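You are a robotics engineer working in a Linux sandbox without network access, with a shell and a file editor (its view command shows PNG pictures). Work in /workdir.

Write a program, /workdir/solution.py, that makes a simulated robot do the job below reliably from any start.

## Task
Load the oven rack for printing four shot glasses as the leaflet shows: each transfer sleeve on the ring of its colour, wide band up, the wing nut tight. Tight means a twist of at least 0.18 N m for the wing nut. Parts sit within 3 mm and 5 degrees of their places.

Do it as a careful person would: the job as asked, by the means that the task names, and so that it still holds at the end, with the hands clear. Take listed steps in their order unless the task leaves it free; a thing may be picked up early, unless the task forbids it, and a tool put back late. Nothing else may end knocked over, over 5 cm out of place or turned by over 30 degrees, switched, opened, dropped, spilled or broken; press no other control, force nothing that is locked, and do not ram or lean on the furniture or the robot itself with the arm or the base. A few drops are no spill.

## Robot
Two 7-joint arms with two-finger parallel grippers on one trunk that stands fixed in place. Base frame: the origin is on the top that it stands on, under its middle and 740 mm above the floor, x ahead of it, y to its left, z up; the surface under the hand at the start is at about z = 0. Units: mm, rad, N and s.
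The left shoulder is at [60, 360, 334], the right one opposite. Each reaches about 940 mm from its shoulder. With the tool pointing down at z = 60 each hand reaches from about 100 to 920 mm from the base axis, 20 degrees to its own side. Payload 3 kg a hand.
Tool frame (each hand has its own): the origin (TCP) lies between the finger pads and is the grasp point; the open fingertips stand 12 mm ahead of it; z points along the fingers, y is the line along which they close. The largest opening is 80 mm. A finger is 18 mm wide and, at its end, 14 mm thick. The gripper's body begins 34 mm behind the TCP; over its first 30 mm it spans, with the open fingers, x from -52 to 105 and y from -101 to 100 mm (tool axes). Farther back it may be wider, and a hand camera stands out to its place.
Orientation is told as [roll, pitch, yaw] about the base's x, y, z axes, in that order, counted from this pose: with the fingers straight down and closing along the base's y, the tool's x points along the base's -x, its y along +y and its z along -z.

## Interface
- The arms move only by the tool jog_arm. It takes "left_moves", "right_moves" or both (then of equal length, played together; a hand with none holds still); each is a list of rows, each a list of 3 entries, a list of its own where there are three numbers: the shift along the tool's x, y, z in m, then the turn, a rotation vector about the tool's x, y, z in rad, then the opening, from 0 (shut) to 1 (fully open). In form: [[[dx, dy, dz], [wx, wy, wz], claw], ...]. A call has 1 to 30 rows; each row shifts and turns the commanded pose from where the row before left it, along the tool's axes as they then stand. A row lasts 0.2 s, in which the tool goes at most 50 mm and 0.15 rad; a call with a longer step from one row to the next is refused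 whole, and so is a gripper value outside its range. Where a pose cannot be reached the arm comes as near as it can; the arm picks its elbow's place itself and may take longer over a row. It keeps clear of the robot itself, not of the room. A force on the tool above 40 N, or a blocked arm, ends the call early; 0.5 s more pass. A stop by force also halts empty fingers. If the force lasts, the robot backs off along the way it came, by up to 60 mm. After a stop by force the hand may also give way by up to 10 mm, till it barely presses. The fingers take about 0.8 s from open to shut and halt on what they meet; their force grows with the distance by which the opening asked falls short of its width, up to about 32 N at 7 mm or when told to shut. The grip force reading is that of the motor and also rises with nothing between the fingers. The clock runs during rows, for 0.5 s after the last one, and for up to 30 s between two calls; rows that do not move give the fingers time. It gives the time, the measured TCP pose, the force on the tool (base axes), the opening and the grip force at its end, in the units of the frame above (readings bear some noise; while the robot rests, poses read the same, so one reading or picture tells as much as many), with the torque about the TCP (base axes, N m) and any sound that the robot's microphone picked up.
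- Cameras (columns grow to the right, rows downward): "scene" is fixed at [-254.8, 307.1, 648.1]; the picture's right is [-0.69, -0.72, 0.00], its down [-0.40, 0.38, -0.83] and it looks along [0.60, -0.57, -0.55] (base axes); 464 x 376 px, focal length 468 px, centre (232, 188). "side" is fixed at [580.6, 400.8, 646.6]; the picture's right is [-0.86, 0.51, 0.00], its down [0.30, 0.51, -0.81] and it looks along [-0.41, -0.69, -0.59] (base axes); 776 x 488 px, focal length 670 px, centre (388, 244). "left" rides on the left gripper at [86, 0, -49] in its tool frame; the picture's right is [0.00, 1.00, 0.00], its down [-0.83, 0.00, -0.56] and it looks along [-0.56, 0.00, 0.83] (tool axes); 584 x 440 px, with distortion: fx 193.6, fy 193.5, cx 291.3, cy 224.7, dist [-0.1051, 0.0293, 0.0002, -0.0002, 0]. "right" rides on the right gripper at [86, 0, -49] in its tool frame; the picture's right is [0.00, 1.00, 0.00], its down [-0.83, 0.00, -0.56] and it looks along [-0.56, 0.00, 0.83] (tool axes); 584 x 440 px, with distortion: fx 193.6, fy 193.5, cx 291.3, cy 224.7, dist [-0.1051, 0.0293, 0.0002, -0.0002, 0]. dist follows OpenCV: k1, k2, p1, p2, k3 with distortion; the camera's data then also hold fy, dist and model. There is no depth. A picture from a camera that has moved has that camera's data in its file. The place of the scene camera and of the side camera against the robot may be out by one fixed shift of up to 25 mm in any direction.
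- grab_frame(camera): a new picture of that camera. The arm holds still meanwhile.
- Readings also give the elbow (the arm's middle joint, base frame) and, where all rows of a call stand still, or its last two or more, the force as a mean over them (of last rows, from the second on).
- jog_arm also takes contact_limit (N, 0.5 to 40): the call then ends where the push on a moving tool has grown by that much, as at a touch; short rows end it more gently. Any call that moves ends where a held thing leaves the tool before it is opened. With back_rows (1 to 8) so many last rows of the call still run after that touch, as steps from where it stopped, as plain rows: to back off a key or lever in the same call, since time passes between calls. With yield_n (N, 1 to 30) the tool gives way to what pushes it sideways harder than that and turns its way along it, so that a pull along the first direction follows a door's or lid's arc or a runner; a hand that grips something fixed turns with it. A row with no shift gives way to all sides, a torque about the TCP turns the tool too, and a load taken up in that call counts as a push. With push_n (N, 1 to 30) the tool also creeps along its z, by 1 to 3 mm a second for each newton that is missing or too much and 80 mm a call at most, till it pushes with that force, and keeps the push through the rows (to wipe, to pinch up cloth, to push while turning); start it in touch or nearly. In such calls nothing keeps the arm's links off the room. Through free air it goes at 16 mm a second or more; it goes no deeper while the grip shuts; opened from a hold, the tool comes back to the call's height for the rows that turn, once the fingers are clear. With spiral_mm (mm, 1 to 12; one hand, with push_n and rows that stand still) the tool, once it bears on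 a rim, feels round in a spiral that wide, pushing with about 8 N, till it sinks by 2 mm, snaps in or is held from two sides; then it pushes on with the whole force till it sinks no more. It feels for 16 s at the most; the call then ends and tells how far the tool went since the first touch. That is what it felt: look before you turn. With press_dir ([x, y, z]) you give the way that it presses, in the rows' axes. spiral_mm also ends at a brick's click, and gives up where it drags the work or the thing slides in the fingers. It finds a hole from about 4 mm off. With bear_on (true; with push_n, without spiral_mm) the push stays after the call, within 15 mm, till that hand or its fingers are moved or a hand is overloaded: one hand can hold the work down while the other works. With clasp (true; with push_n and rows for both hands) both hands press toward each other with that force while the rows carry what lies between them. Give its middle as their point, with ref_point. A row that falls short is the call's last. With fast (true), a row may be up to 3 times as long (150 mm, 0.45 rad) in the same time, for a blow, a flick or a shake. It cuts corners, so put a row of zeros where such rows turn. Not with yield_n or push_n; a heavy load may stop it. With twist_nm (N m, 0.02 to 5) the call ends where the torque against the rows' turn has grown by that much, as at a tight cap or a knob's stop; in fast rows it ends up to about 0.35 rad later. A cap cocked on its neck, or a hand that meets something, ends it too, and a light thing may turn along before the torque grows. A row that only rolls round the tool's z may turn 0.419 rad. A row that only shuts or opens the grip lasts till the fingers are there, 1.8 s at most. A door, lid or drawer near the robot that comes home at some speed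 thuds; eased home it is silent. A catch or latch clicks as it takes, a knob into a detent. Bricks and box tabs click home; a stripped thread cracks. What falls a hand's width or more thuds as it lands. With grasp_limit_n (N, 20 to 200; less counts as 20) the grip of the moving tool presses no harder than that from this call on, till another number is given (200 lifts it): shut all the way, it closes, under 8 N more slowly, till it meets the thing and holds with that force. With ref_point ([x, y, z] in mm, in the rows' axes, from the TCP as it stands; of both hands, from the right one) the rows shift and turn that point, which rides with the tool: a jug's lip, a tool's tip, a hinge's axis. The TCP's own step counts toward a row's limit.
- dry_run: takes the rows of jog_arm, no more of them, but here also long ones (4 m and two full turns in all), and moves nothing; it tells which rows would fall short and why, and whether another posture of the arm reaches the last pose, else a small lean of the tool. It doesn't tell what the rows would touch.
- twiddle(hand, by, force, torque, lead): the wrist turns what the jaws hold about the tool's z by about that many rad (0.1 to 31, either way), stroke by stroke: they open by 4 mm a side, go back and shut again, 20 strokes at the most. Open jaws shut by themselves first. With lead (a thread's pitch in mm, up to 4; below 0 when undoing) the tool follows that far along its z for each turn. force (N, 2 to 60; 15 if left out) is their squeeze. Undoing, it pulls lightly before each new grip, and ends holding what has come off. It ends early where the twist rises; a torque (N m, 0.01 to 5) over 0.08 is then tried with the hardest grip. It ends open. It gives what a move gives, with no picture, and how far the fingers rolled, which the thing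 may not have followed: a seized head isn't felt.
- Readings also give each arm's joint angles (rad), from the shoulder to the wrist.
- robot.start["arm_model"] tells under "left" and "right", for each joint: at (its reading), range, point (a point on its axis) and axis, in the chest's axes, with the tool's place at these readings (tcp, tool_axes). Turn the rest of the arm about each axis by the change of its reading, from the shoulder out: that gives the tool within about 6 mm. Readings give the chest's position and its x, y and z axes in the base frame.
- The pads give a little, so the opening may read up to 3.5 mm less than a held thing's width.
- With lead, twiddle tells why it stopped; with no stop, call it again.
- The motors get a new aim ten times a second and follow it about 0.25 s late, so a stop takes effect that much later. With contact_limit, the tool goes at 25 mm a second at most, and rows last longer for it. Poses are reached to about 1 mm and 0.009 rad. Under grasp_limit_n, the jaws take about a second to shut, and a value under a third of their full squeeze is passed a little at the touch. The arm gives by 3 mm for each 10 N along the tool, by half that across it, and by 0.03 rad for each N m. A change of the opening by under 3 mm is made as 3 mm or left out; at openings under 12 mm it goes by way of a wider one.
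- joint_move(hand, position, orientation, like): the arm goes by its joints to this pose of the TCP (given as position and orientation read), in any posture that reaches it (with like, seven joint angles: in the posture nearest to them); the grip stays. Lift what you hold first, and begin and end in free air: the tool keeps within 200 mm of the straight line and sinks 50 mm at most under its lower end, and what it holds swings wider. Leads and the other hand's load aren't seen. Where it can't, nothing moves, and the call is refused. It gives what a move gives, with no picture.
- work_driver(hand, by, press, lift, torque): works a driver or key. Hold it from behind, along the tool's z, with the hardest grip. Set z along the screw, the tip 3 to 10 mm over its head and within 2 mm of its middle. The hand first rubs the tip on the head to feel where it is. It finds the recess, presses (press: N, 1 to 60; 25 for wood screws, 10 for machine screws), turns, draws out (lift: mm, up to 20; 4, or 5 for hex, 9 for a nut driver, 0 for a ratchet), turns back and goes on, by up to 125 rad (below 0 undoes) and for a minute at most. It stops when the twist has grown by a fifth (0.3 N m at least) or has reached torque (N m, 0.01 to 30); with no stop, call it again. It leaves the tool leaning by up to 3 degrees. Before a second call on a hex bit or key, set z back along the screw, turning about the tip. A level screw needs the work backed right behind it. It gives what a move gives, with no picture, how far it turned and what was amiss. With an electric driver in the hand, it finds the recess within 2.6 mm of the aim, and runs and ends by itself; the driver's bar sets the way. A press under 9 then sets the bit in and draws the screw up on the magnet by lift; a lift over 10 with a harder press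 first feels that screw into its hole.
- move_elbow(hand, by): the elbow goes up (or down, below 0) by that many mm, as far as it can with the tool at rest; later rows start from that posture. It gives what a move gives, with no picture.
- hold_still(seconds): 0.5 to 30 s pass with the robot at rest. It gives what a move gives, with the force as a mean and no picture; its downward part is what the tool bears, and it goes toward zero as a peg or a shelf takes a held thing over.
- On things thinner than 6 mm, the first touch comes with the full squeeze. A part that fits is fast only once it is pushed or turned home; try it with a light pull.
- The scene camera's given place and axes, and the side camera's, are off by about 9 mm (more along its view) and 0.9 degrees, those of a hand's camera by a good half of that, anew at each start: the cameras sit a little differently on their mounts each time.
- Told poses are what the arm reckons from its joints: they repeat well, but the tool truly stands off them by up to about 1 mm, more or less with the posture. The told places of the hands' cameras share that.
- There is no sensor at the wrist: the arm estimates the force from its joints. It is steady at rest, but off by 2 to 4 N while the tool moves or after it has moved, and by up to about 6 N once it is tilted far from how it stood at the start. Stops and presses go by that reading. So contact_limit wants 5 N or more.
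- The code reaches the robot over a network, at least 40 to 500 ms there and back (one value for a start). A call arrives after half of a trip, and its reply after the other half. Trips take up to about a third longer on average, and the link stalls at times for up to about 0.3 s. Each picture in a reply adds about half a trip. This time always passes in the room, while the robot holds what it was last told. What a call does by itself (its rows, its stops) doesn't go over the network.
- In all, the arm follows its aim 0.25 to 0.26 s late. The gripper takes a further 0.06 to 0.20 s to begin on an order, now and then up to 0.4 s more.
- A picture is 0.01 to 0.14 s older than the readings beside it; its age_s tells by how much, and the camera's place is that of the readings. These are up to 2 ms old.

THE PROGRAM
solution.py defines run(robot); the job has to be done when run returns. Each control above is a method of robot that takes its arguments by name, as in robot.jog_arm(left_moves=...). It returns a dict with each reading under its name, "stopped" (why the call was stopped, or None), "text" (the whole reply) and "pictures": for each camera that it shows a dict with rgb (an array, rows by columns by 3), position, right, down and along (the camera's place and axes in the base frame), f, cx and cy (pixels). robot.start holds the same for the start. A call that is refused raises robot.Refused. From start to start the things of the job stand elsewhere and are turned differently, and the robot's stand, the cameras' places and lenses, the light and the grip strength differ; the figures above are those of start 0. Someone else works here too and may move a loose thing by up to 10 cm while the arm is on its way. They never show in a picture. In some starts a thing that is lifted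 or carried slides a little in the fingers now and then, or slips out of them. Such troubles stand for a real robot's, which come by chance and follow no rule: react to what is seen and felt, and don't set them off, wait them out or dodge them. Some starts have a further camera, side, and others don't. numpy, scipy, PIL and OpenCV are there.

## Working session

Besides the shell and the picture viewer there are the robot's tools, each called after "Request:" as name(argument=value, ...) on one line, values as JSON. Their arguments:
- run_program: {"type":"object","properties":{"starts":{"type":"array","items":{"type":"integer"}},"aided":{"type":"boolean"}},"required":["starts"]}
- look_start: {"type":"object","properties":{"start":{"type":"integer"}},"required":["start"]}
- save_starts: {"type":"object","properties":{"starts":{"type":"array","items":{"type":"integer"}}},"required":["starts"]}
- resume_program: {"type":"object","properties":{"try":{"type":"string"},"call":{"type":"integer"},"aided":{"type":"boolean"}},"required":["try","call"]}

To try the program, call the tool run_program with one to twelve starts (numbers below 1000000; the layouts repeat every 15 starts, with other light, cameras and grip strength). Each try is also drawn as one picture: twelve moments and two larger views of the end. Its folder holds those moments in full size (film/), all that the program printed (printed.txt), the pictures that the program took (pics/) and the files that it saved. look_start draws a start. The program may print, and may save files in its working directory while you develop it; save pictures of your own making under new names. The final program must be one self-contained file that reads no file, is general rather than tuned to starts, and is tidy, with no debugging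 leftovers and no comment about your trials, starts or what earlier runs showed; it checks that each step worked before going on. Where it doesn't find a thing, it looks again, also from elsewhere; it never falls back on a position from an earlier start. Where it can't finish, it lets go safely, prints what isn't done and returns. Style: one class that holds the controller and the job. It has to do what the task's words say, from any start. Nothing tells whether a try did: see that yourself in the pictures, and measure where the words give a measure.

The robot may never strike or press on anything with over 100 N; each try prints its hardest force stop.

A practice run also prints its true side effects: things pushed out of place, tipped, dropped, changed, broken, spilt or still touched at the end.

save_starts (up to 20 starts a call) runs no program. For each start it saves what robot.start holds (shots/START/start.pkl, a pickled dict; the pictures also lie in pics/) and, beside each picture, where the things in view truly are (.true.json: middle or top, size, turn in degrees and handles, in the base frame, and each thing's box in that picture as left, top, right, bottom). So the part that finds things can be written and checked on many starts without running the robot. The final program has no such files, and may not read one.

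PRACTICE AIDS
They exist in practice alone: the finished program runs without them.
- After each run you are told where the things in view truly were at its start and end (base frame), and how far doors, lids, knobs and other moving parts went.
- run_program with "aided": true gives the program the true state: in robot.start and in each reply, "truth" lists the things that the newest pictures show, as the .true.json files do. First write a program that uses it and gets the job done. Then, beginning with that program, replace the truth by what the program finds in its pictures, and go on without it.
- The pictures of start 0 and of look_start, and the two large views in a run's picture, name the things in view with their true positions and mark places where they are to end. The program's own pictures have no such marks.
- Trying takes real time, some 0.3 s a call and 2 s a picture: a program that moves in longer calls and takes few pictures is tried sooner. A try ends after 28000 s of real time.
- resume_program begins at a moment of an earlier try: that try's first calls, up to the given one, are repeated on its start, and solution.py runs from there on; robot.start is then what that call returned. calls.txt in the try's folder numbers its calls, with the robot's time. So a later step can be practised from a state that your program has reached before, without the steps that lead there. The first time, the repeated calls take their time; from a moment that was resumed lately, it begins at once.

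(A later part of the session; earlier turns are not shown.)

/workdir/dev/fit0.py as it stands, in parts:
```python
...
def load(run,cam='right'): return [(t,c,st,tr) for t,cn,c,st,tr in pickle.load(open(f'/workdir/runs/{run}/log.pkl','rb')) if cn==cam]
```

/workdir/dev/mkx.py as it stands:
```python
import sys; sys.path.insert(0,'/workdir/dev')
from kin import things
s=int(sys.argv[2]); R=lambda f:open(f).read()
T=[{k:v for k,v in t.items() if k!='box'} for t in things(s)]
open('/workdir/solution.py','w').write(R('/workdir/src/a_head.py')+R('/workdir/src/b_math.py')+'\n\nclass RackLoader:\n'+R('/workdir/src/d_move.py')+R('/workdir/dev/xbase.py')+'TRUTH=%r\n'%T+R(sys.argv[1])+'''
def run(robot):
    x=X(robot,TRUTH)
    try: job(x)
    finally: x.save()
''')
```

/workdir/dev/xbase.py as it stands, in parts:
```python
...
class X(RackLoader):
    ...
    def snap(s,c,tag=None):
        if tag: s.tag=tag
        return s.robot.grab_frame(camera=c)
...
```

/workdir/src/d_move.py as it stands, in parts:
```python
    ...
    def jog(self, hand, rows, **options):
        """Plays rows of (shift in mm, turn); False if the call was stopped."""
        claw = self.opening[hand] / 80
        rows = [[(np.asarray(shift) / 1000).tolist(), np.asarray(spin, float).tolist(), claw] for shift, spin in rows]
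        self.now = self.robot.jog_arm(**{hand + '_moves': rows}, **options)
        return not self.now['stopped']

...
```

```bash
cd /workdir; cut -c1-215 runs/013_start0/printed.txt
```

```text
  #1 jog_a r t258 [259.6, -298.1, 126.0] [0.0, 0.005, -2.365] F [3.0, 2.9, -1.8] T [0.02, 0.37, 0.25] w 17.1 32.1 q [1.61, -0.16, -1.18, 2.8, 2.78, -0.42, -0.0]  {'twist_nm': 0.3}  
  #2 jog_a r t259 [259.1, -298.9, 126.1] [0.0, -0.004, -2.356] F [0.0, -0.3, 0.2] T [0.17, 0.23, 0.26] w 56.2 0.1 q [1.63, -0.16, -1.2, 2.8, 2.78, -0.43, -0.02]    
  #3 jog_a r t260 [258.9, -298.8, 126.1] [-0.004, 0.002, -1.736] F [-0.1, 0.8, -0.2] T [-0.07, 0.01, 0.09] w 56.2 0.0 q [1.79, -0.31, -1.27, 2.84, 2.48, -0.48, -0.26]    
  #4 jog_a r t261 [259.1, -298.9, 126.1] [-0.002, 0.0, -1.738] F [0.5, 0.0, 0.3] T [-0.04, -0.09, 0.07] w 16.7 32.1 q [1.79, -0.31, -1.26, 2.84, 2.48, -0.48, -0.26]    
  #5 jog_a r t264 [259.1, -298.5, 125.5] [0.0, -0.003, 1.724] F [1.2, 4.9, 0.3] T [0.16, 0.13, 0.19] w 16.0 32.0 q [1.53, -0.12, -1.14, 2.79, 2.88, -0.41, 2.06]  {'twist_nm': 0.3}  
  #6 pic right tw [0]
       oven rack [259.0, -299.0, 59.0] -90.0
       hold-down cross [259.0, -299.0, 96.0] 91.0
       wing nut [259.0, -299.0, 121.0] -105.0
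  #7 jog_a r t266 [259.0, -298.5, 125.5] [0.0, -0.002, 1.724] F [0.3, 0.2, 0.1] T [0.08, 0.08, 0.21] w 56.2 0.0 q [1.54, -0.12, -1.14, 2.79, 2.88, -0.41, 2.06]    
  #8 jog_a r t268 [259.5, -299.6, 125.4] [0.002, 0.003, -1.768] F [-0.3, 0.0, 0.0] T [0.11, 0.01, 0.03] w 56.2 0.1 q [1.83, -0.39, -1.28, 2.88, 2.33, -0.52, -0.06]    
  #9 jog_a r t269 [259.1, -299.5, 125.3] [0.0, 0.004, -1.771] F [0.1, 0.9, 0.2] T [0.01, 0.12, 0.01] w 16.9 32.1 q [1.83, -0.39, -1.28, 2.88, 2.33, -0.52, -0.06]    
  #10 jog_a r t272 [259.1, -298.2, 124.5] [-0.003, -0.007, 1.723] F [2.4, 10.0, 0.2] T [0.15, 0.31, 0.2] w 16.9 31.9 q [1.53, -0.12, -1.14, 2.79, 2.89, -0.41, 2.04]  {'twist_nm': 0.3}  
  #11 jog_a r t274 [259.1, -298.2, 124.4] [-0.002, -0.007, 1.719] F [1.2, -0.4, -0.3] T [0.11, 0.18, 0.18] w 56.0 0.1 q [1.55, -0.12, -1.16, 2.79, 2.88, -0.41, 2.06]    
  #12 jog_a r t276 [259.1, -300.1, 124.3] [0.0, 0.005, -1.74] F [0.7, 0.7, 0.0] T [-0.18, 0.11, 0.05] w 56.0 0.1 q [1.82, -0.37, -1.28, 2.87, 2.36, -0.51, -0.13]    
  #13 jog_a r t278 [259.1, -300.1, 124.3] [0.0, 0.004, -1.743] F [0.2, 0.9, 0.3] T [-0.19, 0.14, 0.05] w 16.4 31.8 q [1.82, -0.37, -1.28, 2.87, 2.36, -0.51, -0.12]    
  #14 jog_a r t280 [259.5, -299.0, 123.8] [0.003, -0.009, 1.714] F [-4.7, 8.1, 2.2] T [0.22, 0.19, 0.02] w 16.0 32.1 q [1.59, -0.12, -1.21, 2.79, 2.88, -0.41, 2.05]  {'twist_nm': 0.3}  
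  #15 pic right tw [1]
       oven rack [260.0, -300.0, 59.0] -90.0
       hold-down cross [260.0, -300.0, 96.0] 91.0
       wing nut [260.0, -300.0, 120.0] -59.0
  #16 jog_a r t282 [259.5, -299.1, 123.7] [0.003, -0.007, 1.71] F [0.1, 0.1, 0.9] T [0.13, 0.21, 0.01] w 56.2 0.1 q [1.59, -0.12, -1.21, 2.79, 2.88, -0.41, 2.06]    
  #17 jog_a r t284 [260.1, -301.1, 123.9] [-0.002, 0.005, -1.724] F [0.3, 0.7, -0.2] T [-0.09, 0.16, 0.01] w 56.2 0.0 q [1.84, -0.39, -1.29, 2.88, 2.33, -0.52, -0.12]    
  #18 jog_a r t285 [259.6, -300.6, 123.7] [-0.004, 0.005, -1.726] F [-2.0, 2.1, 0.6] T [-0.06, 0.21, 0.08] w 16.7 32.0 q [1.84, -0.39, -1.29, 2.88, 2.33, -0.52, -0.11]    
  #19 jog_a r t288 [259.5, -300.2, 123.3] [0.003, -0.011, 1.717] F [-3.6, 8.5, 1.2] T [0.0, 0.23, 0.1] w 16.0 32.5 q [1.6, -0.12, -1.23, 2.79, 2.88, -0.41, 2.04]  {'twist_nm': 0.3}  
  #20 jog_a r t289 [259.5, -300.2, 123.2] [0.003, -0.009, 1.717] F [0.7, 0.6, 0.7] T [-0.05, 0.23, 0.09] w 56.2 0.0 q [1.61, -0.12, -1.23, 2.79, 2.88, -0.41, 2.05]    
  #21 jog_a r t291 [260.0, -301.9, 122.8] [-0.004, 0.005, -1.695] F [1.2, 0.5, -1.0] T [0.08, 0.26, 0.07] w 56.2 0.2 q [1.84, -0.4, -1.3, 2.88, 2.32, -0.52, -0.13]    
  #22 jog_a r t293 [259.3, -302.0, 122.9] [-0.004, 0.005, -1.695] F [-1.9, -1.0, 0.1] T [0.19, 0.23, 0.03] w 16.4 31.6 q [1.84, -0.4, -1.3, 2.88, 2.32, -0.52, -0.13]    
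  #23 jog_a r t296 [260.6, -300.2, 122.4] [-0.002, -0.014, 1.705] F [-2.6, 10.4, 0.0] T [0.08, 0.15, 0.16] w 16.0 32.4 q [1.61, -0.12, -1.24, 2.79, 2.88, -0.4, 2.05]  {'twist_nm': 0.3}  
  #24 pic right tw [2]
       oven rack [261.0, -301.0, 59.0] -91.0
       hold-down cross [261.0, -301.0, 96.0] 90.0
       wing nut [261.0, -301.0, 119.0] -59.0
  #25 jog_a r t298 [260.6, -300.2, 122.4] [-0.002, -0.014, 1.705] F [-0.4, 0.3, -0.1] T [0.04, 0.16, 0.16] w 56.2 0.2 q [1.61, -0.12, -1.24, 2.79, 2.88, -0.4, 2.06]    
  #26 jog_a r t300 [260.4, -302.4, 122.8] [0.0, 0.007, -1.424] F [-0.6, 0.7, 0.3] T [0.05, 0.0, 0.2] w 56.2 0.1 q [1.83, -0.38, -1.3, 2.88, 2.34, -0.51, -0.43]    
  #27 jog_a r t302 [260.8, -302.7, 122.7] [0.002, 0.007, -1.433] F [2.5, -0.5, -0.2] T [0.13, 0.05, 0.22] w 16.0 31.9 q [1.83, -0.38, -1.3, 2.87, 2.34, -0.51, -0.43]    
  #28 jog_a r t304 [260.6, -299.9, 121.9] [0.001, -0.012, 1.703] F [-1.6, 9.0, -0.1] T [0.13, 0.03, 0.14] w 16.0 31.8 q [1.64, -0.12, -1.27, 2.79, 2.88, -0.4, 2.05]  {'twist_nm': 0.3}  
  #29 jog_a r t306 [260.6, -299.9, 121.9] [0.001, -0.012, 1.701] F [0.3, -0.8, -1.0] T [0.08, 0.09, 0.18] w 56.2 0.0 q [1.65, -0.12, -1.27, 2.79, 2.88, -0.4, 2.06]    
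  #30 jog_a r t308 [260.5, -302.5, 121.6] [-0.003, 0.01, -1.428] F [-0.1, 0.2, 0.2] T [0.03, 0.2, 0.08] w 56.2 0.1 q [1.84, -0.39, -1.32, 2.87, 2.33, -0.51, -0.43]    
  #31 jog_a r t309 [260.8, -302.4, 121.4] [-0.002, 0.01, -1.435] F [2.1, 0.0, 0.2] T [0.11, 0.2, 0.11] w 16.0 32.0 q [1.84, -0.39, -1.32, 2.87, 2.33, -0.51, -0.42]    
  #32 jog_a r t311 [260.4, -300.1, 121.1] [-0.002, -0.014, 1.703] F [0.1, 10.6, -1.0] T [-0.03, 0.0, 0.15] w 16.0 32.2 q [1.63, -0.12, -1.26, 2.79, 2.88, -0.39, 2.05]  {'twist_nm': 0.3}  
  #33 pic right tw [3]
       oven rack [261.0, -301.0, 59.0] -91.0
       hold-down cross [261.0, -301.0, 96.0] 90.0
       wing nut [261.0, -301.0, 118.0] -59.0
  #34 jog_a r t313 [260.4, -300.1, 121.0] [-0.002, -0.014, 1.702] F [0.0, 0.4, -0.2] T [0.0, 0.01, 0.15] w 56.2 0.1 q [1.64, -0.12, -1.26, 2.79, 2.88, -0.39, 2.06]    
  #35 jog_a r t316 [260.5, -302.8, 120.4] [-0.002, 0.014, -1.424] F [0.3, 1.2, 0.0] T [-0.08, 0.1, 0.11] w 56.2 0.0 q [1.84, -0.38, -1.32, 2.88, 2.33, -0.5, -0.43]    
  #36 jog_a r t317 [261.0, -302.7, 120.4] [0.0, 0.014, -1.433] F [3.2, 1.4, -0.4] T [-0.03, 0.12, 0.16] w 16.0 32.2 q [1.84, -0.38, -1.32, 2.87, 2.33, -0.5, -0.43]    
  #37 jog_a r t319 [260.7, -300.2, 119.9] [0.0, -0.014, 1.698] F [-1.3, 10.3, 0.4] T [0.17, 0.09, 0.01] w 16.0 32.1 q [1.69, -0.12, -1.32, 2.79, 2.88, -0.39, 2.05]  {'twist_nm': 0.3}  
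  #38 jog_a r t321 [260.7, -300.2, 119.8] [0.0, -0.014, 1.695] F [1.6, -0.4, 0.4] T [0.11, 0.22, 0.06] w 56.2 0.1 q [1.69, -0.12, -1.32, 2.79, 2.88, -0.39, 2.06]    
  #39 jog_a r t323 [260.5, -302.5, 119.7] [0.0, 0.012, -1.424] F [0.9, 1.1, -0.3] T [-0.07, 0.11, 0.09] w 56.2 0.1 q [1.84, -0.37, -1.32, 2.87, 2.35, -0.5, -0.44]    
  #40 jog_a r t324 [260.9, -302.4, 119.7] [0.0, 0.012, -1.433] F [1.1, 0.8, 0.6] T [-0.08, -0.01, 0.16] w 16.0 31.8 q [1.85, -0.37, -1.32, 2.87, 2.35, -0.49, -0.44]    
  #41 jog_a r t327 [260.5, -300.5, 119.2] [0.0, -0.014, 1.702] F [3.7, 8.1, 0.0] T [-0.02, 0.05, 0.13] w 16.0 32.4 q [1.7, -0.12, -1.32, 2.79, 2.88, -0.39, 2.06]  {'twist_nm': 0.3}  
  #42 pic right tw [4]
       oven rack [261.0, -301.0, 59.0] -91.0
       hold-down cross [261.0, -301.0, 96.0] 90.0
       wing nut [261.0, -301.0, 116.0] -60.0
  #43 jog_a r t328 [260.5, -300.5, 119.1] [0.0, -0.014, 1.7] F [-0.4, 0.0, 0.1] T [0.01, 0.0, 0.14] w 56.2 0.1 q [1.7, -0.12, -1.33, 2.79, 2.88, -0.39, 2.06]    
  #44 jog_a r t330 [260.0, -302.4, 119.2] [-0.002, 0.009, -1.424] F [-0.4, 0.0, -0.5] T [0.05, 0.18, 0.15] w 56.2 0.2 q [1.86, -0.37, -1.33, 2.87, 2.34, -0.49, -0.44]    
  #45 jog_a r t332 [261.0, -302.3, 119.1] [-0.002, 0.009, -1.433] F [1.8, 0.5, -0.1] T [0.05, 0.19, 0.21] w 16.0 32.0 q [1.86, -0.37, -1.33, 2.87, 2.34, -0.49, -0.44]    
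  #46 jog_a r t334 [260.8, -300.6, 118.5] [0.0, -0.012, 1.707] F [0.4, 8.1, 2.1] T [-0.01, -0.12, -0.03] w 16.0 32.3 q [1.73, -0.12, -1.35, 2.79, 2.87, -0.39, 2.07]  {'twist_nm': 0.3}  
  #47 jog_a r t336 [260.8, -300.6, 118.5] [0.0, -0.011, 1.707] F [0.0, 0.0, 0.2] T [-0.1, 0.02, -0.03] w 56.2 0.1 q [1.73, -0.12, -1.35, 2.79, 2.87, -0.39, 2.07]    
  #48 jog_a r t338 [260.6, -302.4, 118.0] [-0.002, 0.011, -1.427] F [1.8, 0.5, 0.3] T [0.0, 0.2, 0.13] w 56.2 0.0 q [1.87, -0.37, -1.34, 2.87, 2.33, -0.49, -0.42]    
  #49 jog_a r t340 [260.9, -302.4, 117.9] [-0.002, 0.011, -1.433] F [3.2, -1.1, -0.4] T [0.07, 0.08, 0.13] w 16.0 32.2 q [1.87, -0.37, -1.34, 2.87, 2.33, -0.49, -0.42]    
  #50 jog_a r t342 [260.7, -300.7, 117.5] [0.0, -0.01, 1.703] F [1.4, 7.3, -0.4] T [0.08, -0.01, 0.06] w 16.0 31.8 q [1.75, -0.11, -1.38, 2.79, 2.88, -0.38, 2.05]  {'twist_nm': 0.3}  
  #51 pic right tw [5]
       oven rack [261.0, -301.0, 59.0] -91.0
       hold-down cross [261.0, -301.0, 96.0] 90.0
       wing nut [261.0, -301.0, 115.0] -59.0
  #52 jog_a r t344 [260.7, -300.6, 117.4] [0.0, -0.01, 1.702] F [-0.4, -0.4, -0.6] T [0.03, 0.05, 0.04] w 56.2 0.1 q [1.75, -0.11, -1.38, 2.79, 2.88, -0.39, 2.06]    
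  #53 jog_a r t346 [261.0, -303.0, 117.2] [-0.002, 0.007, -1.428] F [-0.4, 0.2, 0.5] T [0.02, 0.03, 0.04] w 56.2 0.0 q [1.87, -0.37, -1.34, 2.88, 2.33, -0.49, -0.42]    
  #54 jog_a r t347 [261.2, -302.6, 117.2] [-0.002, 0.007, -1.435] F [1.1, 0.6, 1.3] T [0.04, -0.01, 0.04] w 16.0 32.0 q [1.88, -0.37, -1.35, 2.87, 2.33, -0.49, -0.41]    
  #55 jog_a r t349 [260.0, -301.4, 117.0] [-0.009, -0.004, 3.126] F [0.3, 0.7, 2.6] T [-0.03, 0.09, 0.16] w 16.0 31.7 q [1.82, -0.22, -1.37, 2.82, 2.62, -0.41, 0.96]  {'twist_nm': 0.3} STOP stopped in row 5 (right h
stopped in row 5 (right hand): the torque grew by the amount asked; the commanded pose is now the measured one
  #56 pic right tw [6]
       oven rack [261.0, -301.0, 59.0] -91.0
       hold-down cross [261.0, -301.0, 96.0] 90.0
       wing nut [261.0, -301.0, 115.0] -158.0
```

```bash
cd /workdir; tail -4 runs/013_start0/calls.txt; cat > dev/x9.py <<'E'
def job(x):
    h='right'; x.opening[h]=0; x.tag='tw'; Z=np.zeros(3)
    x.jog(h,[(Z,[0,0,.3])]*3)
    for k in range(22):
        x.jog(h,[(Z,[0,0,.07]),(Z,Z),(Z,Z)])
        if k%4==3:
            for t in x.snap(h)['truth']:
                if any(n in t['name'] for n in('nut','cross','rack')): print('      ',t['name'],t['centre'],t['yaw'])
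    print(x.now['text'])
E
python dev/mkx.py dev/x9.py 0
```

```text
272 345.9 s jog_arm
273 347.4 s jog_arm
274 349.3 s jog_arm
275 349.4 s grab_frame
```

Request:
resume_program(try="013_start0", call=273, aided=true)

```text
start 0: the program ran to its end; ended at 375 s after 28 calls; force stops 0; side effects: oven nut is still touched; picture: runs/014_start0/film.png
truly, at the start (base frame, mm): oven rack middle [234.0, -286.0, 59.0], turned -90.0 degrees; white shot glass middle [179.0, -428.0, 40.0], turned -70.0 degrees; sunrise transfer sleeve middle [370.0, -455.0, 37.0], turned -89.0 degrees; silicone wrap middle [223.0, -147.0, 32.0], turned -76.0 degrees; white shot glass middle [292.0, -414.0, 40.0], turned -76.0 degrees; flower transfer sleeve middle [160.0, -494.0, 37.0], turned -84.0 degrees; silicone wrap middle [106.0, -93.0, 32.0], turned -85.0 degrees; white shot glass middle [446.0, -367.0, 40.0], turned -96.0 degrees; mountain transfer sleeve middle [464.0, -524.0, 37.0], turned -86.0 degrees; silicone wrap middle [299.0, -148.0, 32.0], turned -80.0 degrees; white shot glass middle [371.0, -392.0, 40.0], turned -81.0 degrees; wave transfer sleeve middle [302.0, -522.0, 37.0], turned -15.0 degrees; silicone wrap middle [275.0, -54.0, 32.0], turned -96.0 degrees; hold-down cross middle [456.0, -108.0, 8.0], turned -102.0 degrees; wing nut middle [369.0, -242.0, 11.0], turned -18.0 degrees; shipping label middle [412.0, 35.0, 75.0], turned -90.0 degrees
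truly, at the end (base frame, mm): oven rack middle [261.0, -302.0, 59.0], turned -91.0 degrees; white shot glass middle [304.0, -346.0, 48.0], turned -63.0 degrees; sunrise transfer sleeve middle [370.0, -455.0, 37.0], turned -89.0 degrees; silicone wrap middle [223.0, -147.0, 32.0], turned -76.0 degrees; white shot glass middle [305.0, -259.0, 48.0], turned -62.0 degrees; flower transfer sleeve middle [217.0, -344.0, 45.0], turned -138.0 degrees; silicone wrap middle [106.0, -93.0, 32.0], turned -85.0 degrees; white shot glass middle [218.0, -258.0, 48.0], turned -134.0 degrees; mountain transfer sleeve middle [464.0, -524.0, 37.0], turned -86.0 degrees; silicone wrap middle [217.0, -344.0, 40.0], turned -131.0 degrees; white shot glass middle [216.0, -344.0, 48.0], turned 174.0 degrees; wave transfer sleeve middle [302.0, -522.0, 37.0], turned -15.0 degrees; silicone wrap middle [275.0, -54.0, 32.0], turned -96.0 degrees; hold-down cross middle [261.0, -302.0, 96.0], turned 90.0 degrees; wing nut middle [261.0, -302.0, 115.0], turned 174.0 degrees; shot glass box middle [298.0, 50.0, 23.0], turned -88.0 degrees
7 [260.1, -301.5, 117.1] [-0.01, -0.004, 2.901] F [0.2, 6.2, -0.6] T [-0.09, -0.05, 0.24] w 16.0 31.8 q [1.81, -0.21, -1.36, 2.82, 2.64, -0.41, 1.17]    
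  #20 jog_a r t368 [260.1, -301.4, 117.1] [-0.01, -0.003, 2.834] F [-2.4, 6.4, 0.1] T [-0.12, -0.04, 0.23] w 16.2 32.2 q [1.81, -0.22, -1.35, 2.82, 2.61, -0.41, 1.26]    
  #21 pic right tw [3]
       oven rack [261.0, -302.0, 59.0] -91.0
       hold-down cross [261.0, -302.0, 96.0] 90.0
       wing nut [261.0, -302.0, 115.0] -172.0
  #22 jog_a r t369 [260.3, -301.3, 117.1] [-0.009, -0.005, 2.761] F [1.9, 6.0, -1.8] T [-0.1, 0.09, 0.23] w 16.4 32.4 q [1.83, -0.22, -1.36, 2.82, 2.6, -0.42, 1.35]    
  #23 jog_a r t370 [260.4, -301.3, 117.3] [-0.012, -0.005, 2.692] F [0.2, 5.5, -0.6] T [-0.12, 0.17, 0.21] w 16.6 32.1 q [1.8, -0.21, -1.35, 2.82, 2.63, -0.41, 1.38]    
  #24 jog_a r t372 [260.8, -301.5, 117.3] [-0.01, -0.009, 2.625] F [0.1, 4.8, 2.0] T [0.0, 0.21, 0.21] w 16.9 32.2 q [1.81, -0.2, -1.37, 2.81, 2.66, -0.41, 1.41]    
  #25 jog_a r t373 [260.9, -301.5, 117.3] [-0.009, -0.01, 2.553] F [-0.7, 5.7, 3.5] T [-0.04, 0.15, 0.27] w 16.9 32.2 q [1.82, -0.21, -1.37, 2.82, 2.64, -0.41, 1.5]    
  #26 pic right tw [4]
       oven rack [261.0, -302.0, 59.0] -91.0
       hold-down cross [261.0, -302.0, 96.0] 90.0
       wing nut [261.0, -302.0, 115.0] -179.0
  #27 jog_a r t374 [261.0, -301.5, 117.3] [-0.005, -0.007, 2.489] F [2.4, 2.6, 0.0] T [-0.11, 0.23, 0.32] w 16.9 31.9 q [1.82, -0.19, -1.38, 2.81, 2.67, -0.41, 1.53]    
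  #28 jog_a r t375 [261.0, -301.6, 117.3] [-0.009, -0.007, 2.417] F [2.3, 2.7, 2.1] T [0.06, -0.15, 0.58] w 17.1 31.6 q [1.8, -0.18, -1.37, 2.81, 2.7, -0.4, 1.56]    
t: 375.2
left_position: [301.3, 360.2, 563.1]
left_orientation: [-0.004, 0.459, -0.003]
left_force: [-1.4, -0.4, 1.3]
left_mean force: [-1.38, -0.4, 1.23]
left_wrist_torque: [0.04, -0.11, 0.01]
left_width: 79.9
left_finger_force: 0.0
left_joint angles: [0.002, -0.6, -0.003, 2.0, 0.002, 2.199, -0.002]
left_elbow: [-50.0, 359.9, 640.9]
right_position: [261.0, -301.6, 117.3]
right_orientation: [-0.009, -0.007, 2.417]
right_force: [2.3, 2.7, 2.1]
right_mean force: [2.6, 3.04, 0.86]
right_wrist_torque: [0.06, -0.15, 0.58]
right_width: 17.1
right_finger_force: 31.6
right_joint angles: [1.796, -0.18, -1.367, 2.808, 2.705, -0.4, 1.562]
right_elbow: [147.9, -381.1, 648.1]
right joints allow a turn about the tool's z of: [0.698, -5.76]
chest position: [-0.1, -0.0, 334.0]
chest axes: [[1.0, 0.0, 0.0], [0.0, 1.0, 0.0], [0.0, 0.0, 1.0]]
```

```bash
cd /workdir; cut -c1-150 runs/014_start0/printed.txt | head -50
```

```text
  #1 jog_a r t349 [260.0, -302.4, 117.1] [-0.007, 0.005, -2.34] F [-2.3, 2.6, 0.2] T [0.18, 0.11, 0.19] w 16.0 31.8 q [1.82, -0.23, -1.35, 2.83, 2.59,
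  #2 jog_a r t350 [260.0, -302.3, 117.1] [-0.007, 0.005, -2.412] F [-2.0, 3.7, 0.5] T [-0.04, 0.01, 0.16] w 16.0 31.8 q [1.81, -0.21, -1.35, 2.82, 2.6
  #3 jog_a r t351 [259.9, -302.3, 117.1] [-0.007, 0.005, -2.482] F [-1.8, 2.8, 0.4] T [0.17, 0.05, 0.16] w 16.0 32.0 q [1.81, -0.22, -1.35, 2.83, 2.6,
  #4 jog_a r t352 [259.8, -302.2, 117.1] [-0.007, 0.005, -2.55] F [-0.4, 4.2, -0.7] T [0.04, 0.1, 0.14] w 16.0 32.4 q [1.8, -0.21, -1.35, 2.82, 2.63, 
  #5 jog_a r t354 [259.8, -302.2, 117.1] [-0.007, 0.005, -2.621] F [-2.0, 4.6, 0.0] T [0.07, 0.19, 0.07] w 16.0 31.6 q [1.8, -0.22, -1.34, 2.83, 2.61,
  #6 pic right tw [0]
       oven rack [261.0, -301.0, 59.0] -91.0
       hold-down cross [261.0, -301.0, 96.0] 90.0
       wing nut [261.0, -301.0, 115.0] -127.0
  #7 jog_a r t355 [259.8, -302.1, 117.1] [-0.009, 0.005, -2.691] F [-1.6, 4.2, 0.0] T [0.19, 0.21, 0.12] w 16.0 31.7 q [1.81, -0.22, -1.34, 2.83, 2.6,
  #8 jog_a r t356 [259.7, -302.0, 117.1] [-0.009, 0.005, -2.756] F [-2.2, 3.7, -0.9] T [0.07, 0.04, 0.12] w 16.0 31.9 q [1.8, -0.21, -1.34, 2.82, 2.63
  #9 jog_a r t357 [259.7, -301.9, 117.1] [-0.009, 0.005, -2.829] F [-1.5, 3.0, 1.0] T [0.04, 0.35, 0.14] w 16.0 31.9 q [1.8, -0.22, -1.34, 2.83, 2.62,
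  #10 jog_a r t358 [259.7, -301.7, 117.0] [-0.007, 0.0, -2.897] F [-1.7, 2.9, -1.2] T [-0.08, 0.17, 0.19] w 16.0 32.1 q [1.82, -0.23, -1.35, 2.83, 2.5
  #11 pic right tw [1]
       oven rack [261.0, -301.0, 59.0] -91.0
       hold-down cross [261.0, -301.0, 96.0] 90.0
       wing nut [261.0, -301.0, 115.0] -143.0
  #12 jog_a r t360 [259.7, -301.7, 117.0] [-0.007, 0.002, -2.971] F [-1.1, 5.7, -0.3] T [-0.24, 0.18, 0.18] w 16.0 32.0 q [1.81, -0.21, -1.35, 2.82, 2
  #13 jog_a r t361 [259.7, -301.6, 117.0] [-0.007, 0.0, -3.04] F [-0.8, 4.2, 0.6] T [-0.14, 0.12, 0.2] w 16.0 31.7 q [1.82, -0.22, -1.35, 2.83, 2.6, -
  #14 jog_a r t362 [259.7, -301.5, 117.0] [-0.008, 0.0, -3.105] F [-0.6, 3.9, -0.6] T [-0.04, 0.17, 0.28] w 16.0 31.7 q [1.81, -0.21, -1.35, 2.82, 2.6
  #15 jog_a r t363 [259.7, -301.4, 117.0] [-0.009, 0.0, 3.105] F [-2.4, 4.5, -0.8] T [-0.04, -0.06, 0.27] w 16.0 32.0 q [1.81, -0.22, -1.35, 2.83, 2.6
  #16 pic right tw [2]
       oven rack [261.0, -301.0, 59.0] -91.0
       hold-down cross [261.0, -302.0, 96.0] 90.0
       wing nut [261.0, -301.0, 115.0] -159.0
  #17 jog_a r t364 [259.7, -301.4, 117.0] [-0.01, 0.0, 3.035] F [-0.4, 3.7, 1.1] T [-0.07, 0.04, 0.19] w 16.0 32.1 q [1.81, -0.21, -1.35, 2.82, 2.63, 
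  #18 jog_a r t366 [260.1, -301.5, 117.1] [-0.01, -0.002, 2.972] F [-3.7, 6.7, -0.5] T [-0.15, 0.17, 0.0] w 16.0 31.9 q [1.81, -0.22, -1.35, 2.82, 2.6
  #19 jog_a r t367 [260.1, -301.5, 117.1] [-0.01, -0.004, 2.901] F [0.2, 6.2, -0.6] T [-0.09, -0.05, 0.24] w 16.0 31.8 q [1.81, -0.21, -1.36, 2.82, 2.
  #20 jog_a r t368 [260.1, -301.4, 117.1] [-0.01, -0.003, 2.834] F [-2.4, 6.4, 0.1] T [-0.12, -0.04, 0.23] w 16.2 32.2 q [1.81, -0.22, -1.35, 2.82, 2.
  #21 pic right tw [3]
       oven rack [261.0, -302.0, 59.0] -91.0
       hold-down cross [261.0, -302.0, 96.0] 90.0
       wing nut [261.0, -302.0, 115.0] -172.0
  #22 jog_a r t369 [260.3, -301.3, 117.1] [-0.009, -0.005, 2.761] F [1.9, 6.0, -1.8] T [-0.1, 0.09, 0.23] w 16.4 32.4 q [1.83, -0.22, -1.36, 2.82, 2.6
  #23 jog_a r t370 [260.4, -301.3, 117.3] [-0.012, -0.005, 2.692] F [0.2, 5.5, -0.6] T [-0.12, 0.17, 0.21] w 16.6 32.1 q [1.8, -0.21, -1.35, 2.82, 2.6
  #24 jog_a r t372 [260.8, -301.5, 117.3] [-0.01, -0.009, 2.625] F [0.1, 4.8, 2.0] T [0.0, 0.21, 0.21] w 16.9 32.2 q [1.81, -0.2, -1.37, 2.81, 2.66, -
  #25 jog_a r t373 [260.9, -301.5, 117.3] [-0.009, -0.01, 2.553] F [-0.7, 5.7, 3.5] T [-0.04, 0.15, 0.27] w 16.9 32.2 q [1.82, -0.21, -1.37, 2.82, 2.6
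  #26 pic right tw [4]
       oven rack [261.0, -302.0, 59.0] -91.0
       hold-down cross [261.0, -302.0, 96.0] 90.0
       wing nut [261.0, -302.0, 115.0] -179.0
  #27 jog_a r t374 [261.0, -301.5, 117.3] [-0.005, -0.007, 2.489] F [2.4, 2.6, 0.0] T [-0.11, 0.23, 0.32] w 16.9 31.9 q [1.82, -0.19, -1.38, 2.81, 2.6
  #28 jog_a r t375 [261.0, -301.6, 117.3] [-0.009, -0.007, 2.417] F [2.3, 2.7, 2.1] T [0.06, -0.15, 0.58] w 17.1 31.6 q [1.8, -0.18, -1.37, 2.81, 2.7,
t: 375.2
left_position: [301.3, 360.2, 563.1]
left_orientation: [-0.004, 0.459, -0.003]
left_force: [-1.4, -0.4, 1.3]
left_mean force: [-1.38, -0.4, 1.23]
left_wrist_torque: [0.04, -0.11, 0.01]
left_width: 79.9
```

```bash
cd /workdir; tail -2 runs/014_start0/calls.txt; cat > dev/x9.py <<'E'
def job(x):
    h='right'; x.opening[h]=0; x.tag='tw'; Z=np.zeros(3)
    R=x.robot.r
    for k in range(14):
        T=[R.hold_still(seconds=.5) for _ in range(4)]
        print('   Tz',[t[h+'_wrist_torque'][2] for t in T],[k for k in T[0] if 'mean' in k and h in k],[l for l in T[0]['text'].split('\n') if 'sound' in l or 'heard' in l])
        x.jog(h,[(Z,[0,0,.035]),(Z,Z),(Z,Z)])
        if k%2==1:
            for t in x.snap(h)['truth']:
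                if any(n in t['name'] for n in('nut','cross','rack')): print('      ',t['name'],t['centre'],t['yaw'])
E
python dev/mkx.py dev/x9.py 0
```

```text
300 374.0 s jog_arm
301 375.2 s jog_arm
```

Request:
resume_program(try="014_start0", call=301, aided=true)

```text
start 0: the program ran to its end; ended at 452 s after 77 calls; force stops 0; side effects: oven nut is still touched; picture: runs/015_start0/film.png
truly, at the start (base frame, mm): oven rack middle [234.0, -286.0, 59.0], turned -90.0 degrees; white shot glass middle [179.0, -428.0, 40.0], turned -70.0 degrees; sunrise transfer sleeve middle [370.0, -455.0, 37.0], turned -89.0 degrees; silicone wrap middle [223.0, -147.0, 32.0], turned -76.0 degrees; white shot glass middle [292.0, -414.0, 40.0], turned -76.0 degrees; flower transfer sleeve middle [160.0, -494.0, 37.0], turned -84.0 degrees; silicone wrap middle [106.0, -93.0, 32.0], turned -85.0 degrees; white shot glass middle [446.0, -367.0, 40.0], turned -96.0 degrees; mountain transfer sleeve middle [464.0, -524.0, 37.0], turned -86.0 degrees; silicone wrap middle [299.0, -148.0, 32.0], turned -80.0 degrees; white shot glass middle [371.0, -392.0, 40.0], turned -81.0 degrees; wave transfer sleeve middle [302.0, -522.0, 37.0], turned -15.0 degrees; silicone wrap middle [275.0, -54.0, 32.0], turned -96.0 degrees; hold-down cross middle [456.0, -108.0, 8.0], turned -102.0 degrees; wing nut middle [369.0, -242.0, 11.0], turned -18.0 degrees; shipping label middle [412.0, 35.0, 75.0], turned -90.0 degrees
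truly, at the end (base frame, mm): oven rack middle [260.0, -303.0, 59.0], turned -93.0 degrees; white shot glass middle [301.0, -349.0, 48.0], turned -65.0 degrees; sunrise transfer sleeve middle [370.0, -455.0, 37.0], turned -89.0 degrees; silicone wrap middle [223.0, -147.0, 32.0], turned -76.0 degrees; white shot glass middle [305.0, -262.0, 48.0], turned -64.0 degrees; flower transfer sleeve middle [214.0, -344.0, 45.0], turned -140.0 degrees; silicone wrap middle [106.0, -93.0, 32.0], turned -85.0 degrees; white shot glass middle [219.0, -258.0, 48.0], turned -137.0 degrees; mountain transfer sleeve middle [464.0, -524.0, 37.0], turned -86.0 degrees; silicone wrap middle [214.0, -344.0, 40.0], turned -133.0 degrees; white shot glass middle [214.0, -344.0, 48.0], turned 171.0 degrees; wave transfer sleeve middle [302.0, -522.0, 37.0], turned -15.0 degrees; silicone wrap middle [275.0, -54.0, 32.0], turned -96.0 degrees; hold-down cross middle [260.0, -303.0, 96.0], turned 88.0 degrees; wing nut middle [260.0, -303.0, 115.0], turned 149.0 degrees; key ring box middle [220.0, 47.0, 13.0], turned -92.0 degrees
61.0, -303.0, 96.0] 89.0
       wing nut [261.0, -302.0, 115.0] 164.0
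   Tz [0.76, 0.46, 0.7, 0.42] ['right_mean force'] []
  #10 jog_a r t414 [260.6, -302.7, 117.3] [-0.002, -0.007, 2.181] F [3.2, -0.7, 0.2] T [0.19, 0.54, 0.59] w 17.3 31.7 q [1.77, -0.13, -1.38, 2.79, 2.81, -0.39, 1.66]    
   Tz [0.5, 0.52, 0.62, 0.66] ['right_mean force'] []
  #11 jog_a r t419 [260.6, -302.8, 117.3] [0.0, -0.009, 2.147] F [2.0, 0.4, -0.8] T [0.14, 0.47, 0.66] w 17.3 32.2 q [1.77, -0.13, -1.39, 2.79, 2.83, -0.39, 1.67]    
  #12 pic right tw [3]
       oven rack [261.0, -302.0, 59.0] -92.0
       hold-down cross [261.0, -303.0, 96.0] 89.0
       wing nut [261.0, -303.0, 115.0] 160.0
   Tz [0.85, 0.58, 0.61, 0.74] ['right_mean force'] []
  #13 jog_a r t424 [260.6, -302.8, 117.4] [0.0, -0.009, 2.115] F [2.8, 0.0, -1.2] T [-0.01, -0.06, 0.7] w 17.3 31.7 q [1.77, -0.12, -1.39, 2.79, 2.84, -0.39, 1.69]    
   Tz [0.83, 0.53, 0.57, 0.73] ['right_mean force'] []
  #14 jog_a r t430 [260.5, -302.8, 117.4] [0.0, -0.008, 2.082] F [1.3, 0.7, 6.6] T [0.0, -0.14, 1.02] w 17.5 31.9 q [1.76, -0.12, -1.39, 2.79, 2.86, -0.39, 1.7]    
  #15 pic right tw [4]
       oven rack [261.0, -303.0, 59.0] -92.0
       hold-down cross [260.0, -303.0, 96.0] 89.0
       wing nut [261.0, -303.0, 115.0] 156.0
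   Tz [0.62, 0.89, 0.57, 0.83] ['right_mean force'] []
  #16 jog_a r t435 [260.4, -302.9, 117.4] [0.0, -0.007, 2.044] F [1.5, 0.4, 0.0] T [0.09, 0.21, 0.66] w 17.5 31.7 q [1.75, -0.11, -1.38, 2.79, 2.87, -0.39, 1.72]    
   Tz [0.84, 0.6, 0.8, 0.48] ['right_mean force'] []
  #17 jog_a r t441 [260.3, -302.9, 117.4] [0.002, -0.009, 2.013] F [1.8, 1.3, 0.7] T [-0.05, -0.18, 0.9] w 17.5 32.2 q [1.75, -0.11, -1.38, 2.79, 2.87, -0.39, 1.76]    
  #18 pic right tw [5]
       oven rack [260.0, -303.0, 59.0] -92.0
       hold-down cross [260.0, -303.0, 96.0] 88.0
       wing nut [260.0, -303.0, 115.0] 153.0
   Tz [0.87, 0.59, 0.63, 0.79] ['right_mean force'] []
  #19 jog_a r t446 [260.0, -303.0, 117.6] [0.002, -0.009, 1.972] F [0.9, 1.2, 0.1] T [-0.04, -0.17, 1.02] w 17.5 31.9 q [1.75, -0.11, -1.38, 2.79, 2.87, -0.39, 1.8]    
   Tz [0.85, 0.63, 0.59, 0.69] ['right_mean force'] []
  #20 jog_a r t452 [259.9, -303.1, 117.6] [0.002, -0.009, 1.943] F [0.8, -1.4, -3.3] T [0.2, 0.3, 0.72] w 17.5 31.6 q [1.75, -0.11, -1.38, 2.79, 2.87, -0.39, 1.82]    
  #21 pic right tw [6]
       oven rack [260.0, -303.0, 59.0] -93.0
       hold-down cross [260.0, -303.0, 96.0] 88.0
       wing nut [260.0, -303.0, 115.0] 149.0
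```

```bash
cd /workdir; cut -c1-230 runs/015_start0/printed.txt | head -70
```

```text
   Tz [0.48, 0.4, 0.29, 0.28] ['right_mean force'] []
  #1 jog_a r t381 [260.9, -301.9, 117.2] [-0.005, -0.005, 2.386] F [3.8, 3.5, -2.2] T [-0.08, 0.29, 0.44] w 17.1 31.9 q [1.8, -0.17, -1.37, 2.8, 2.72, -0.4, 1.57]    
   Tz [0.57, 0.53, 0.39, 0.3] ['right_mean force'] []
  #2 jog_a r t386 [260.8, -302.1, 117.2] [-0.007, -0.005, 2.353] F [4.3, 5.4, 0.9] T [-0.18, 0.08, 0.66] w 17.1 31.9 q [1.78, -0.16, -1.36, 2.8, 2.73, -0.39, 1.59]    
  #3 pic right tw [0]
       oven rack [261.0, -302.0, 59.0] -91.0
       hold-down cross [261.0, -302.0, 96.0] 90.0
       wing nut [261.0, -302.0, 115.0] 171.0
   Tz [0.54, 0.34, 0.32, 0.52] ['right_mean force'] []
  #4 jog_a r t392 [260.9, -302.1, 117.2] [-0.002, -0.005, 2.316] F [1.6, 1.3, 5.8] T [0.08, 0.17, 0.56] w 17.3 31.8 q [1.8, -0.16, -1.38, 2.8, 2.75, -0.4, 1.6]    
   Tz [0.44, 0.6, 0.52, 0.36] ['right_mean force'] []
  #5 jog_a r t397 [260.7, -302.7, 117.3] [-0.005, -0.005, 2.283] F [3.8, 3.0, 1.8] T [0.03, 0.46, 0.49] w 17.3 32.2 q [1.78, -0.15, -1.37, 2.8, 2.76, -0.39, 1.62]    
  #6 pic right tw [1]
       oven rack [261.0, -302.0, 59.0] -92.0
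       hold-down cross [261.0, -303.0, 96.0] 89.0
       wing nut [261.0, -302.0, 115.0] 167.0
   Tz [0.63, 0.42, 0.3, 0.49] ['right_mean force'] []
  #7 jog_a r t403 [260.7, -302.7, 117.3] [-0.004, -0.009, 2.25] F [2.9, -0.2, 0.3] T [0.11, 0.49, 0.54] w 17.3 31.5 q [1.78, -0.15, -1.38, 2.8, 2.78, -0.39, 1.63]    
   Tz [0.69, 0.42, 0.62, 0.41] ['right_mean force'] []
  #8 jog_a r t408 [260.7, -302.7, 117.3] [-0.003, -0.009, 2.216] F [0.8, 0.1, 5.6] T [0.2, 0.17, 0.77] w 17.3 31.8 q [1.78, -0.14, -1.38, 2.8, 2.8, -0.39, 1.64]    
  #9 pic right tw [2]
       oven rack [261.0, -302.0, 59.0] -92.0
       hold-down cross [261.0, -303.0, 96.0] 89.0
       wing nut [261.0, -302.0, 115.0] 164.0
   Tz [0.76, 0.46, 0.7, 0.42] ['right_mean force'] []
  #10 jog_a r t414 [260.6, -302.7, 117.3] [-0.002, -0.007, 2.181] F [3.2, -0.7, 0.2] T [0.19, 0.54, 0.59] w 17.3 31.7 q [1.77, -0.13, -1.38, 2.79, 2.81, -0.39, 1.66]    
   Tz [0.5, 0.52, 0.62, 0.66] ['right_mean force'] []
  #11 jog_a r t419 [260.6, -302.8, 117.3] [0.0, -0.009, 2.147] F [2.0, 0.4, -0.8] T [0.14, 0.47, 0.66] w 17.3 32.2 q [1.77, -0.13, -1.39, 2.79, 2.83, -0.39, 1.67]    
  #12 pic right tw [3]
       oven rack [261.0, -302.0, 59.0] -92.0
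       hold-down cross [261.0, -303.0, 96.0] 89.0
       wing nut [261.0, -303.0, 115.0] 160.0
   Tz [0.85, 0.58, 0.61, 0.74] ['right_mean force'] []
  #13 jog_a r t424 [260.6, -302.8, 117.4] [0.0, -0.009, 2.115] F [2.8, 0.0, -1.2] T [-0.01, -0.06, 0.7] w 17.3 31.7 q [1.77, -0.12, -1.39, 2.79, 2.84, -0.39, 1.69]    
   Tz [0.83, 0.53, 0.57, 0.73] ['right_mean force'] []
  #14 jog_a r t430 [260.5, -302.8, 117.4] [0.0, -0.008, 2.082] F [1.3, 0.7, 6.6] T [0.0, -0.14, 1.02] w 17.5 31.9 q [1.76, -0.12, -1.39, 2.79, 2.86, -0.39, 1.7]    
  #15 pic right tw [4]
       oven rack [261.0, -303.0, 59.0] -92.0
       hold-down cross [260.0, -303.0, 96.0] 89.0
       wing nut [261.0, -303.0, 115.0] 156.0
   Tz [0.62, 0.89, 0.57, 0.83] ['right_mean force'] []
  #16 jog_a r t435 [260.4, -302.9, 117.4] [0.0, -0.007, 2.044] F [1.5, 0.4, 0.0] T [0.09, 0.21, 0.66] w 17.5 31.7 q [1.75, -0.11, -1.38, 2.79, 2.87, -0.39, 1.72]    
   Tz [0.84, 0.6, 0.8, 0.48] ['right_mean force'] []
  #17 jog_a r t441 [260.3, -302.9, 117.4] [0.002, -0.009, 2.013] F [1.8, 1.3, 0.7] T [-0.05, -0.18, 0.9] w 17.5 32.2 q [1.75, -0.11, -1.38, 2.79, 2.87, -0.39, 1.76]    
  #18 pic right tw [5]
       oven rack [260.0, -303.0, 59.0] -92.0
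       hold-down cross [260.0, -303.0, 96.0] 88.0
       wing nut [260.0, -303.0, 115.0] 153.0
   Tz [0.87, 0.59, 0.63, 0.79] ['right_mean force'] []
  #19 jog_a r t446 [260.0, -303.0, 117.6] [0.002, -0.009, 1.972] F [0.9, 1.2, 0.1] T [-0.04, -0.17, 1.02] w 17.5 31.9 q [1.75, -0.11, -1.38, 2.79, 2.87, -0.39, 1.8]    
   Tz [0.85, 0.63, 0.59, 0.69] ['right_mean force'] []
  #20 jog_a r t452 [259.9, -303.1, 117.6] [0.002, -0.009, 1.943] F [0.8, -1.4, -3.3] T [0.2, 0.3, 0.72] w 17.5 31.6 q [1.75, -0.11, -1.38, 2.79, 2.87, -0.39, 1.82]    
  #21 pic right tw [6]
       oven rack [260.0, -303.0, 59.0] -93.0
       hold-down cross [260.0, -303.0, 96.0] 88.0
       wing nut [260.0, -303.0, 115.0] 149.0
```

```bash
cd /workdir; cat dev/m1.py | head -70; python - <<'E'
import pickle
for s in range(15):
    d=pickle.load(open(f'/workdir/shots/{s}/start.pkl','rb'))
    print(s,d['right_position'],d['right_orientation'],d['left_position'],d['right_width'],d['right_joint angles'])
print({k:(v if k!='rgb' else v.shape) for k,v in d['pictures']['right'].items()})
E
```

```text
from fit0 import *
from mont import mont
L=load('003_start0')+load('005_start0')
S=[c for t,c,st,tr in L]
use=[0,4,5,6,7,11,17,21,23]
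S=[S[i] for i in range(len(S))]
def model(x):
    cx,cy,yaw,h,off,R,rt,ht=x[6:14]; out=[]
    for k in range(4):
        a=yaw/100+np.pi/4+k*np.pi/2; px,py=cx+off*2**.5*np.cos(a),cy+off*2**.5*np.sin(a)
        out.append(circle(px,py,h,R)); out.append(circle(px,py,ht,rt,24))
    return np.concatenate([o[0] for o in out]),np.concatenate([o[1] for o in out]),np.tile(np.r_[np.zeros(48),np.ones(24)],4)
x=np.array([0,0,0,0,0,0,234,-286,0,4,43.7,37.5,13,34.])
S=[c for c in S if (np.abs(project(c,[[234,-286,0]])[0]-[291,200])<[240,170]).all()]
print(len(S))
for Lw in (7,5,4,3,2,2,2):
    P,T,kind=model(x); M=[]
    for c in S:
        feat(c); m,n,ok,b=search(adj(c,x),P,T,Lw)
        if Lw>4: ok&=kind==0
        M.append((m,n,ok))
    def res(x):
        P=model(x)[0]; r=[(((project(adj(c,x),P)-m)*n).sum(1))[ok] for c,(m,n,ok) in zip(S,M)]
        return np.concatenate(r+[x[:6]*.02,(x[9:]-[4,43.7,37.5,13,34])*.02, (x[6:8]-[234,-286])*.3])
    o=least_squares(res,x,loss='cauchy',f_scale=max(.2,Lw/8)); x=o.x; print(Lw,x,np.median(np.abs(o.fun)))
np.save('/workdir/tmp/x0.npy',x)
mont([draw(adj(c,x),[model(x)[0]],3) for c in S],'/workdir/tmp/a.png',3)
0 [353.0, -460.4, 341.8] [0.0, 0.0, 0.0] [609.7, -4.1, 295.2] 79.9 [-0.325, -0.787, -0.005, 2.74, -0.003, 1.189, -0.328]
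1 [378.4, -429.9, 278.3] [0.0, -0.002, 0.002] [532.5, -42.6, 343.7] 79.9 [-0.295, -0.651, 0.08, 2.824, 0.059, 0.967, -0.265]
2 [322.3, -404.3, 353.4] [0.0, 0.0, 0.002] [635.1, -13.8, 336.1] 80.2 [0.038, -0.986, -0.171, 2.803, -0.147, 1.319, -0.021]
3 [358.1, -498.5, 258.3] [0.0, 0.0, 0.0] [482.6, -55.8, 265.0] 80.0 [-0.511, -0.602, 0.082, 2.847, 0.059, 0.895, -0.482]
4 [426.2, -548.4, 352.9] [0.002, 0.0, 0.0] [547.1, -101.3, 325.5] 80.0 [-0.471, -0.431, -0.003, 2.459, -0.002, 1.114, -0.475]
5 [451.7, -497.4, 305.9] [-0.002, 0.002, 0.002] [556.6, -60.4, 316.9] 79.9 [-0.347, -0.372, 0.01, 2.532, 0.002, 0.981, -0.34]
6 [428.7, -455.0, 255.3] [0.0, 0.0, 0.0] [564.9, -73.4, 353.1] 80.0 [-0.293, -0.405, 0.042, 2.705, 0.023, 0.84, -0.269]
7 [335.8, -471.6, 352.8] [0.002, -0.004, -0.003] [603.8, -18.7, 324.2] 80.0 [-0.339, -0.845, -0.04, 2.744, -0.03, 1.239, -0.353]
8 [412.3, -433.4, 354.1] [-0.002, -0.002, 0.0] [554.6, -76.5, 306.2] 80.0 [-0.195, -0.609, -0.009, 2.595, -0.005, 1.154, -0.199]
9 [421.7, -541.1, 336.2] [0.0, 0.0, 0.002] [555.8, -68.4, 296.6] 80.0 [-0.461, -0.44, -0.003, 2.512, -0.002, 1.072, -0.464]
10 [397.3, -541.1, 320.2] [0.002, -0.002, -0.002] [632.8, -14.1, 248.3] 79.9 [-0.518, -0.496, 0.023, 2.599, 0.016, 1.038, -0.504]
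11 [694.5, -359.5, 240.8] [0.0, 0.0, 0.0] [525.8, -33.9, 288.6] 79.9 [-0.016, 0.349, 0.017, 1.84, -0.007, 0.953, 0.005]
12 [368.0, -489.1, 249.4] [0.0, 0.0, 0.0] [632.2, -34.1, 256.7] 80.0 [-0.449, -0.562, 0.056, 2.847, 0.038, 0.857, -0.428]
13 [389.2, -469.7, 304.5] [0.0, 0.0, 0.002] [521.8, -9.7, 270.7] 80.0 [-0.347, -0.606, 0.026, 2.723, 0.017, 1.023, -0.337]
14 [408.4, -422.7, 339.1] [0.0, 0.002, 0.0] [531.9, -32.8, 342.0] 80.0 [-0.171, -0.616, -0.007, 2.639, -0.005, 1.121, -0.173]
{'position': array([ 322.7, -421.8,  389.2]), 'right': array([-8.e-04,  1.e+00, -9.e-04]), 'down': array([0.8271, 0.0011, 0.5622]), 'along': array([ 5.622e-01, -3.000e-04, -8.271e-01]), 'f': 193.6, 'cx': 291.3, 'cy': 224.7, 'fy': 193.5, 'dist': array([-0.1051,  0.0293,  0.0002, -0.0002,  0.    ]), 'model': 'radial', 'age_s': 0.046, 'rgb': (440, 584, 3)}
```

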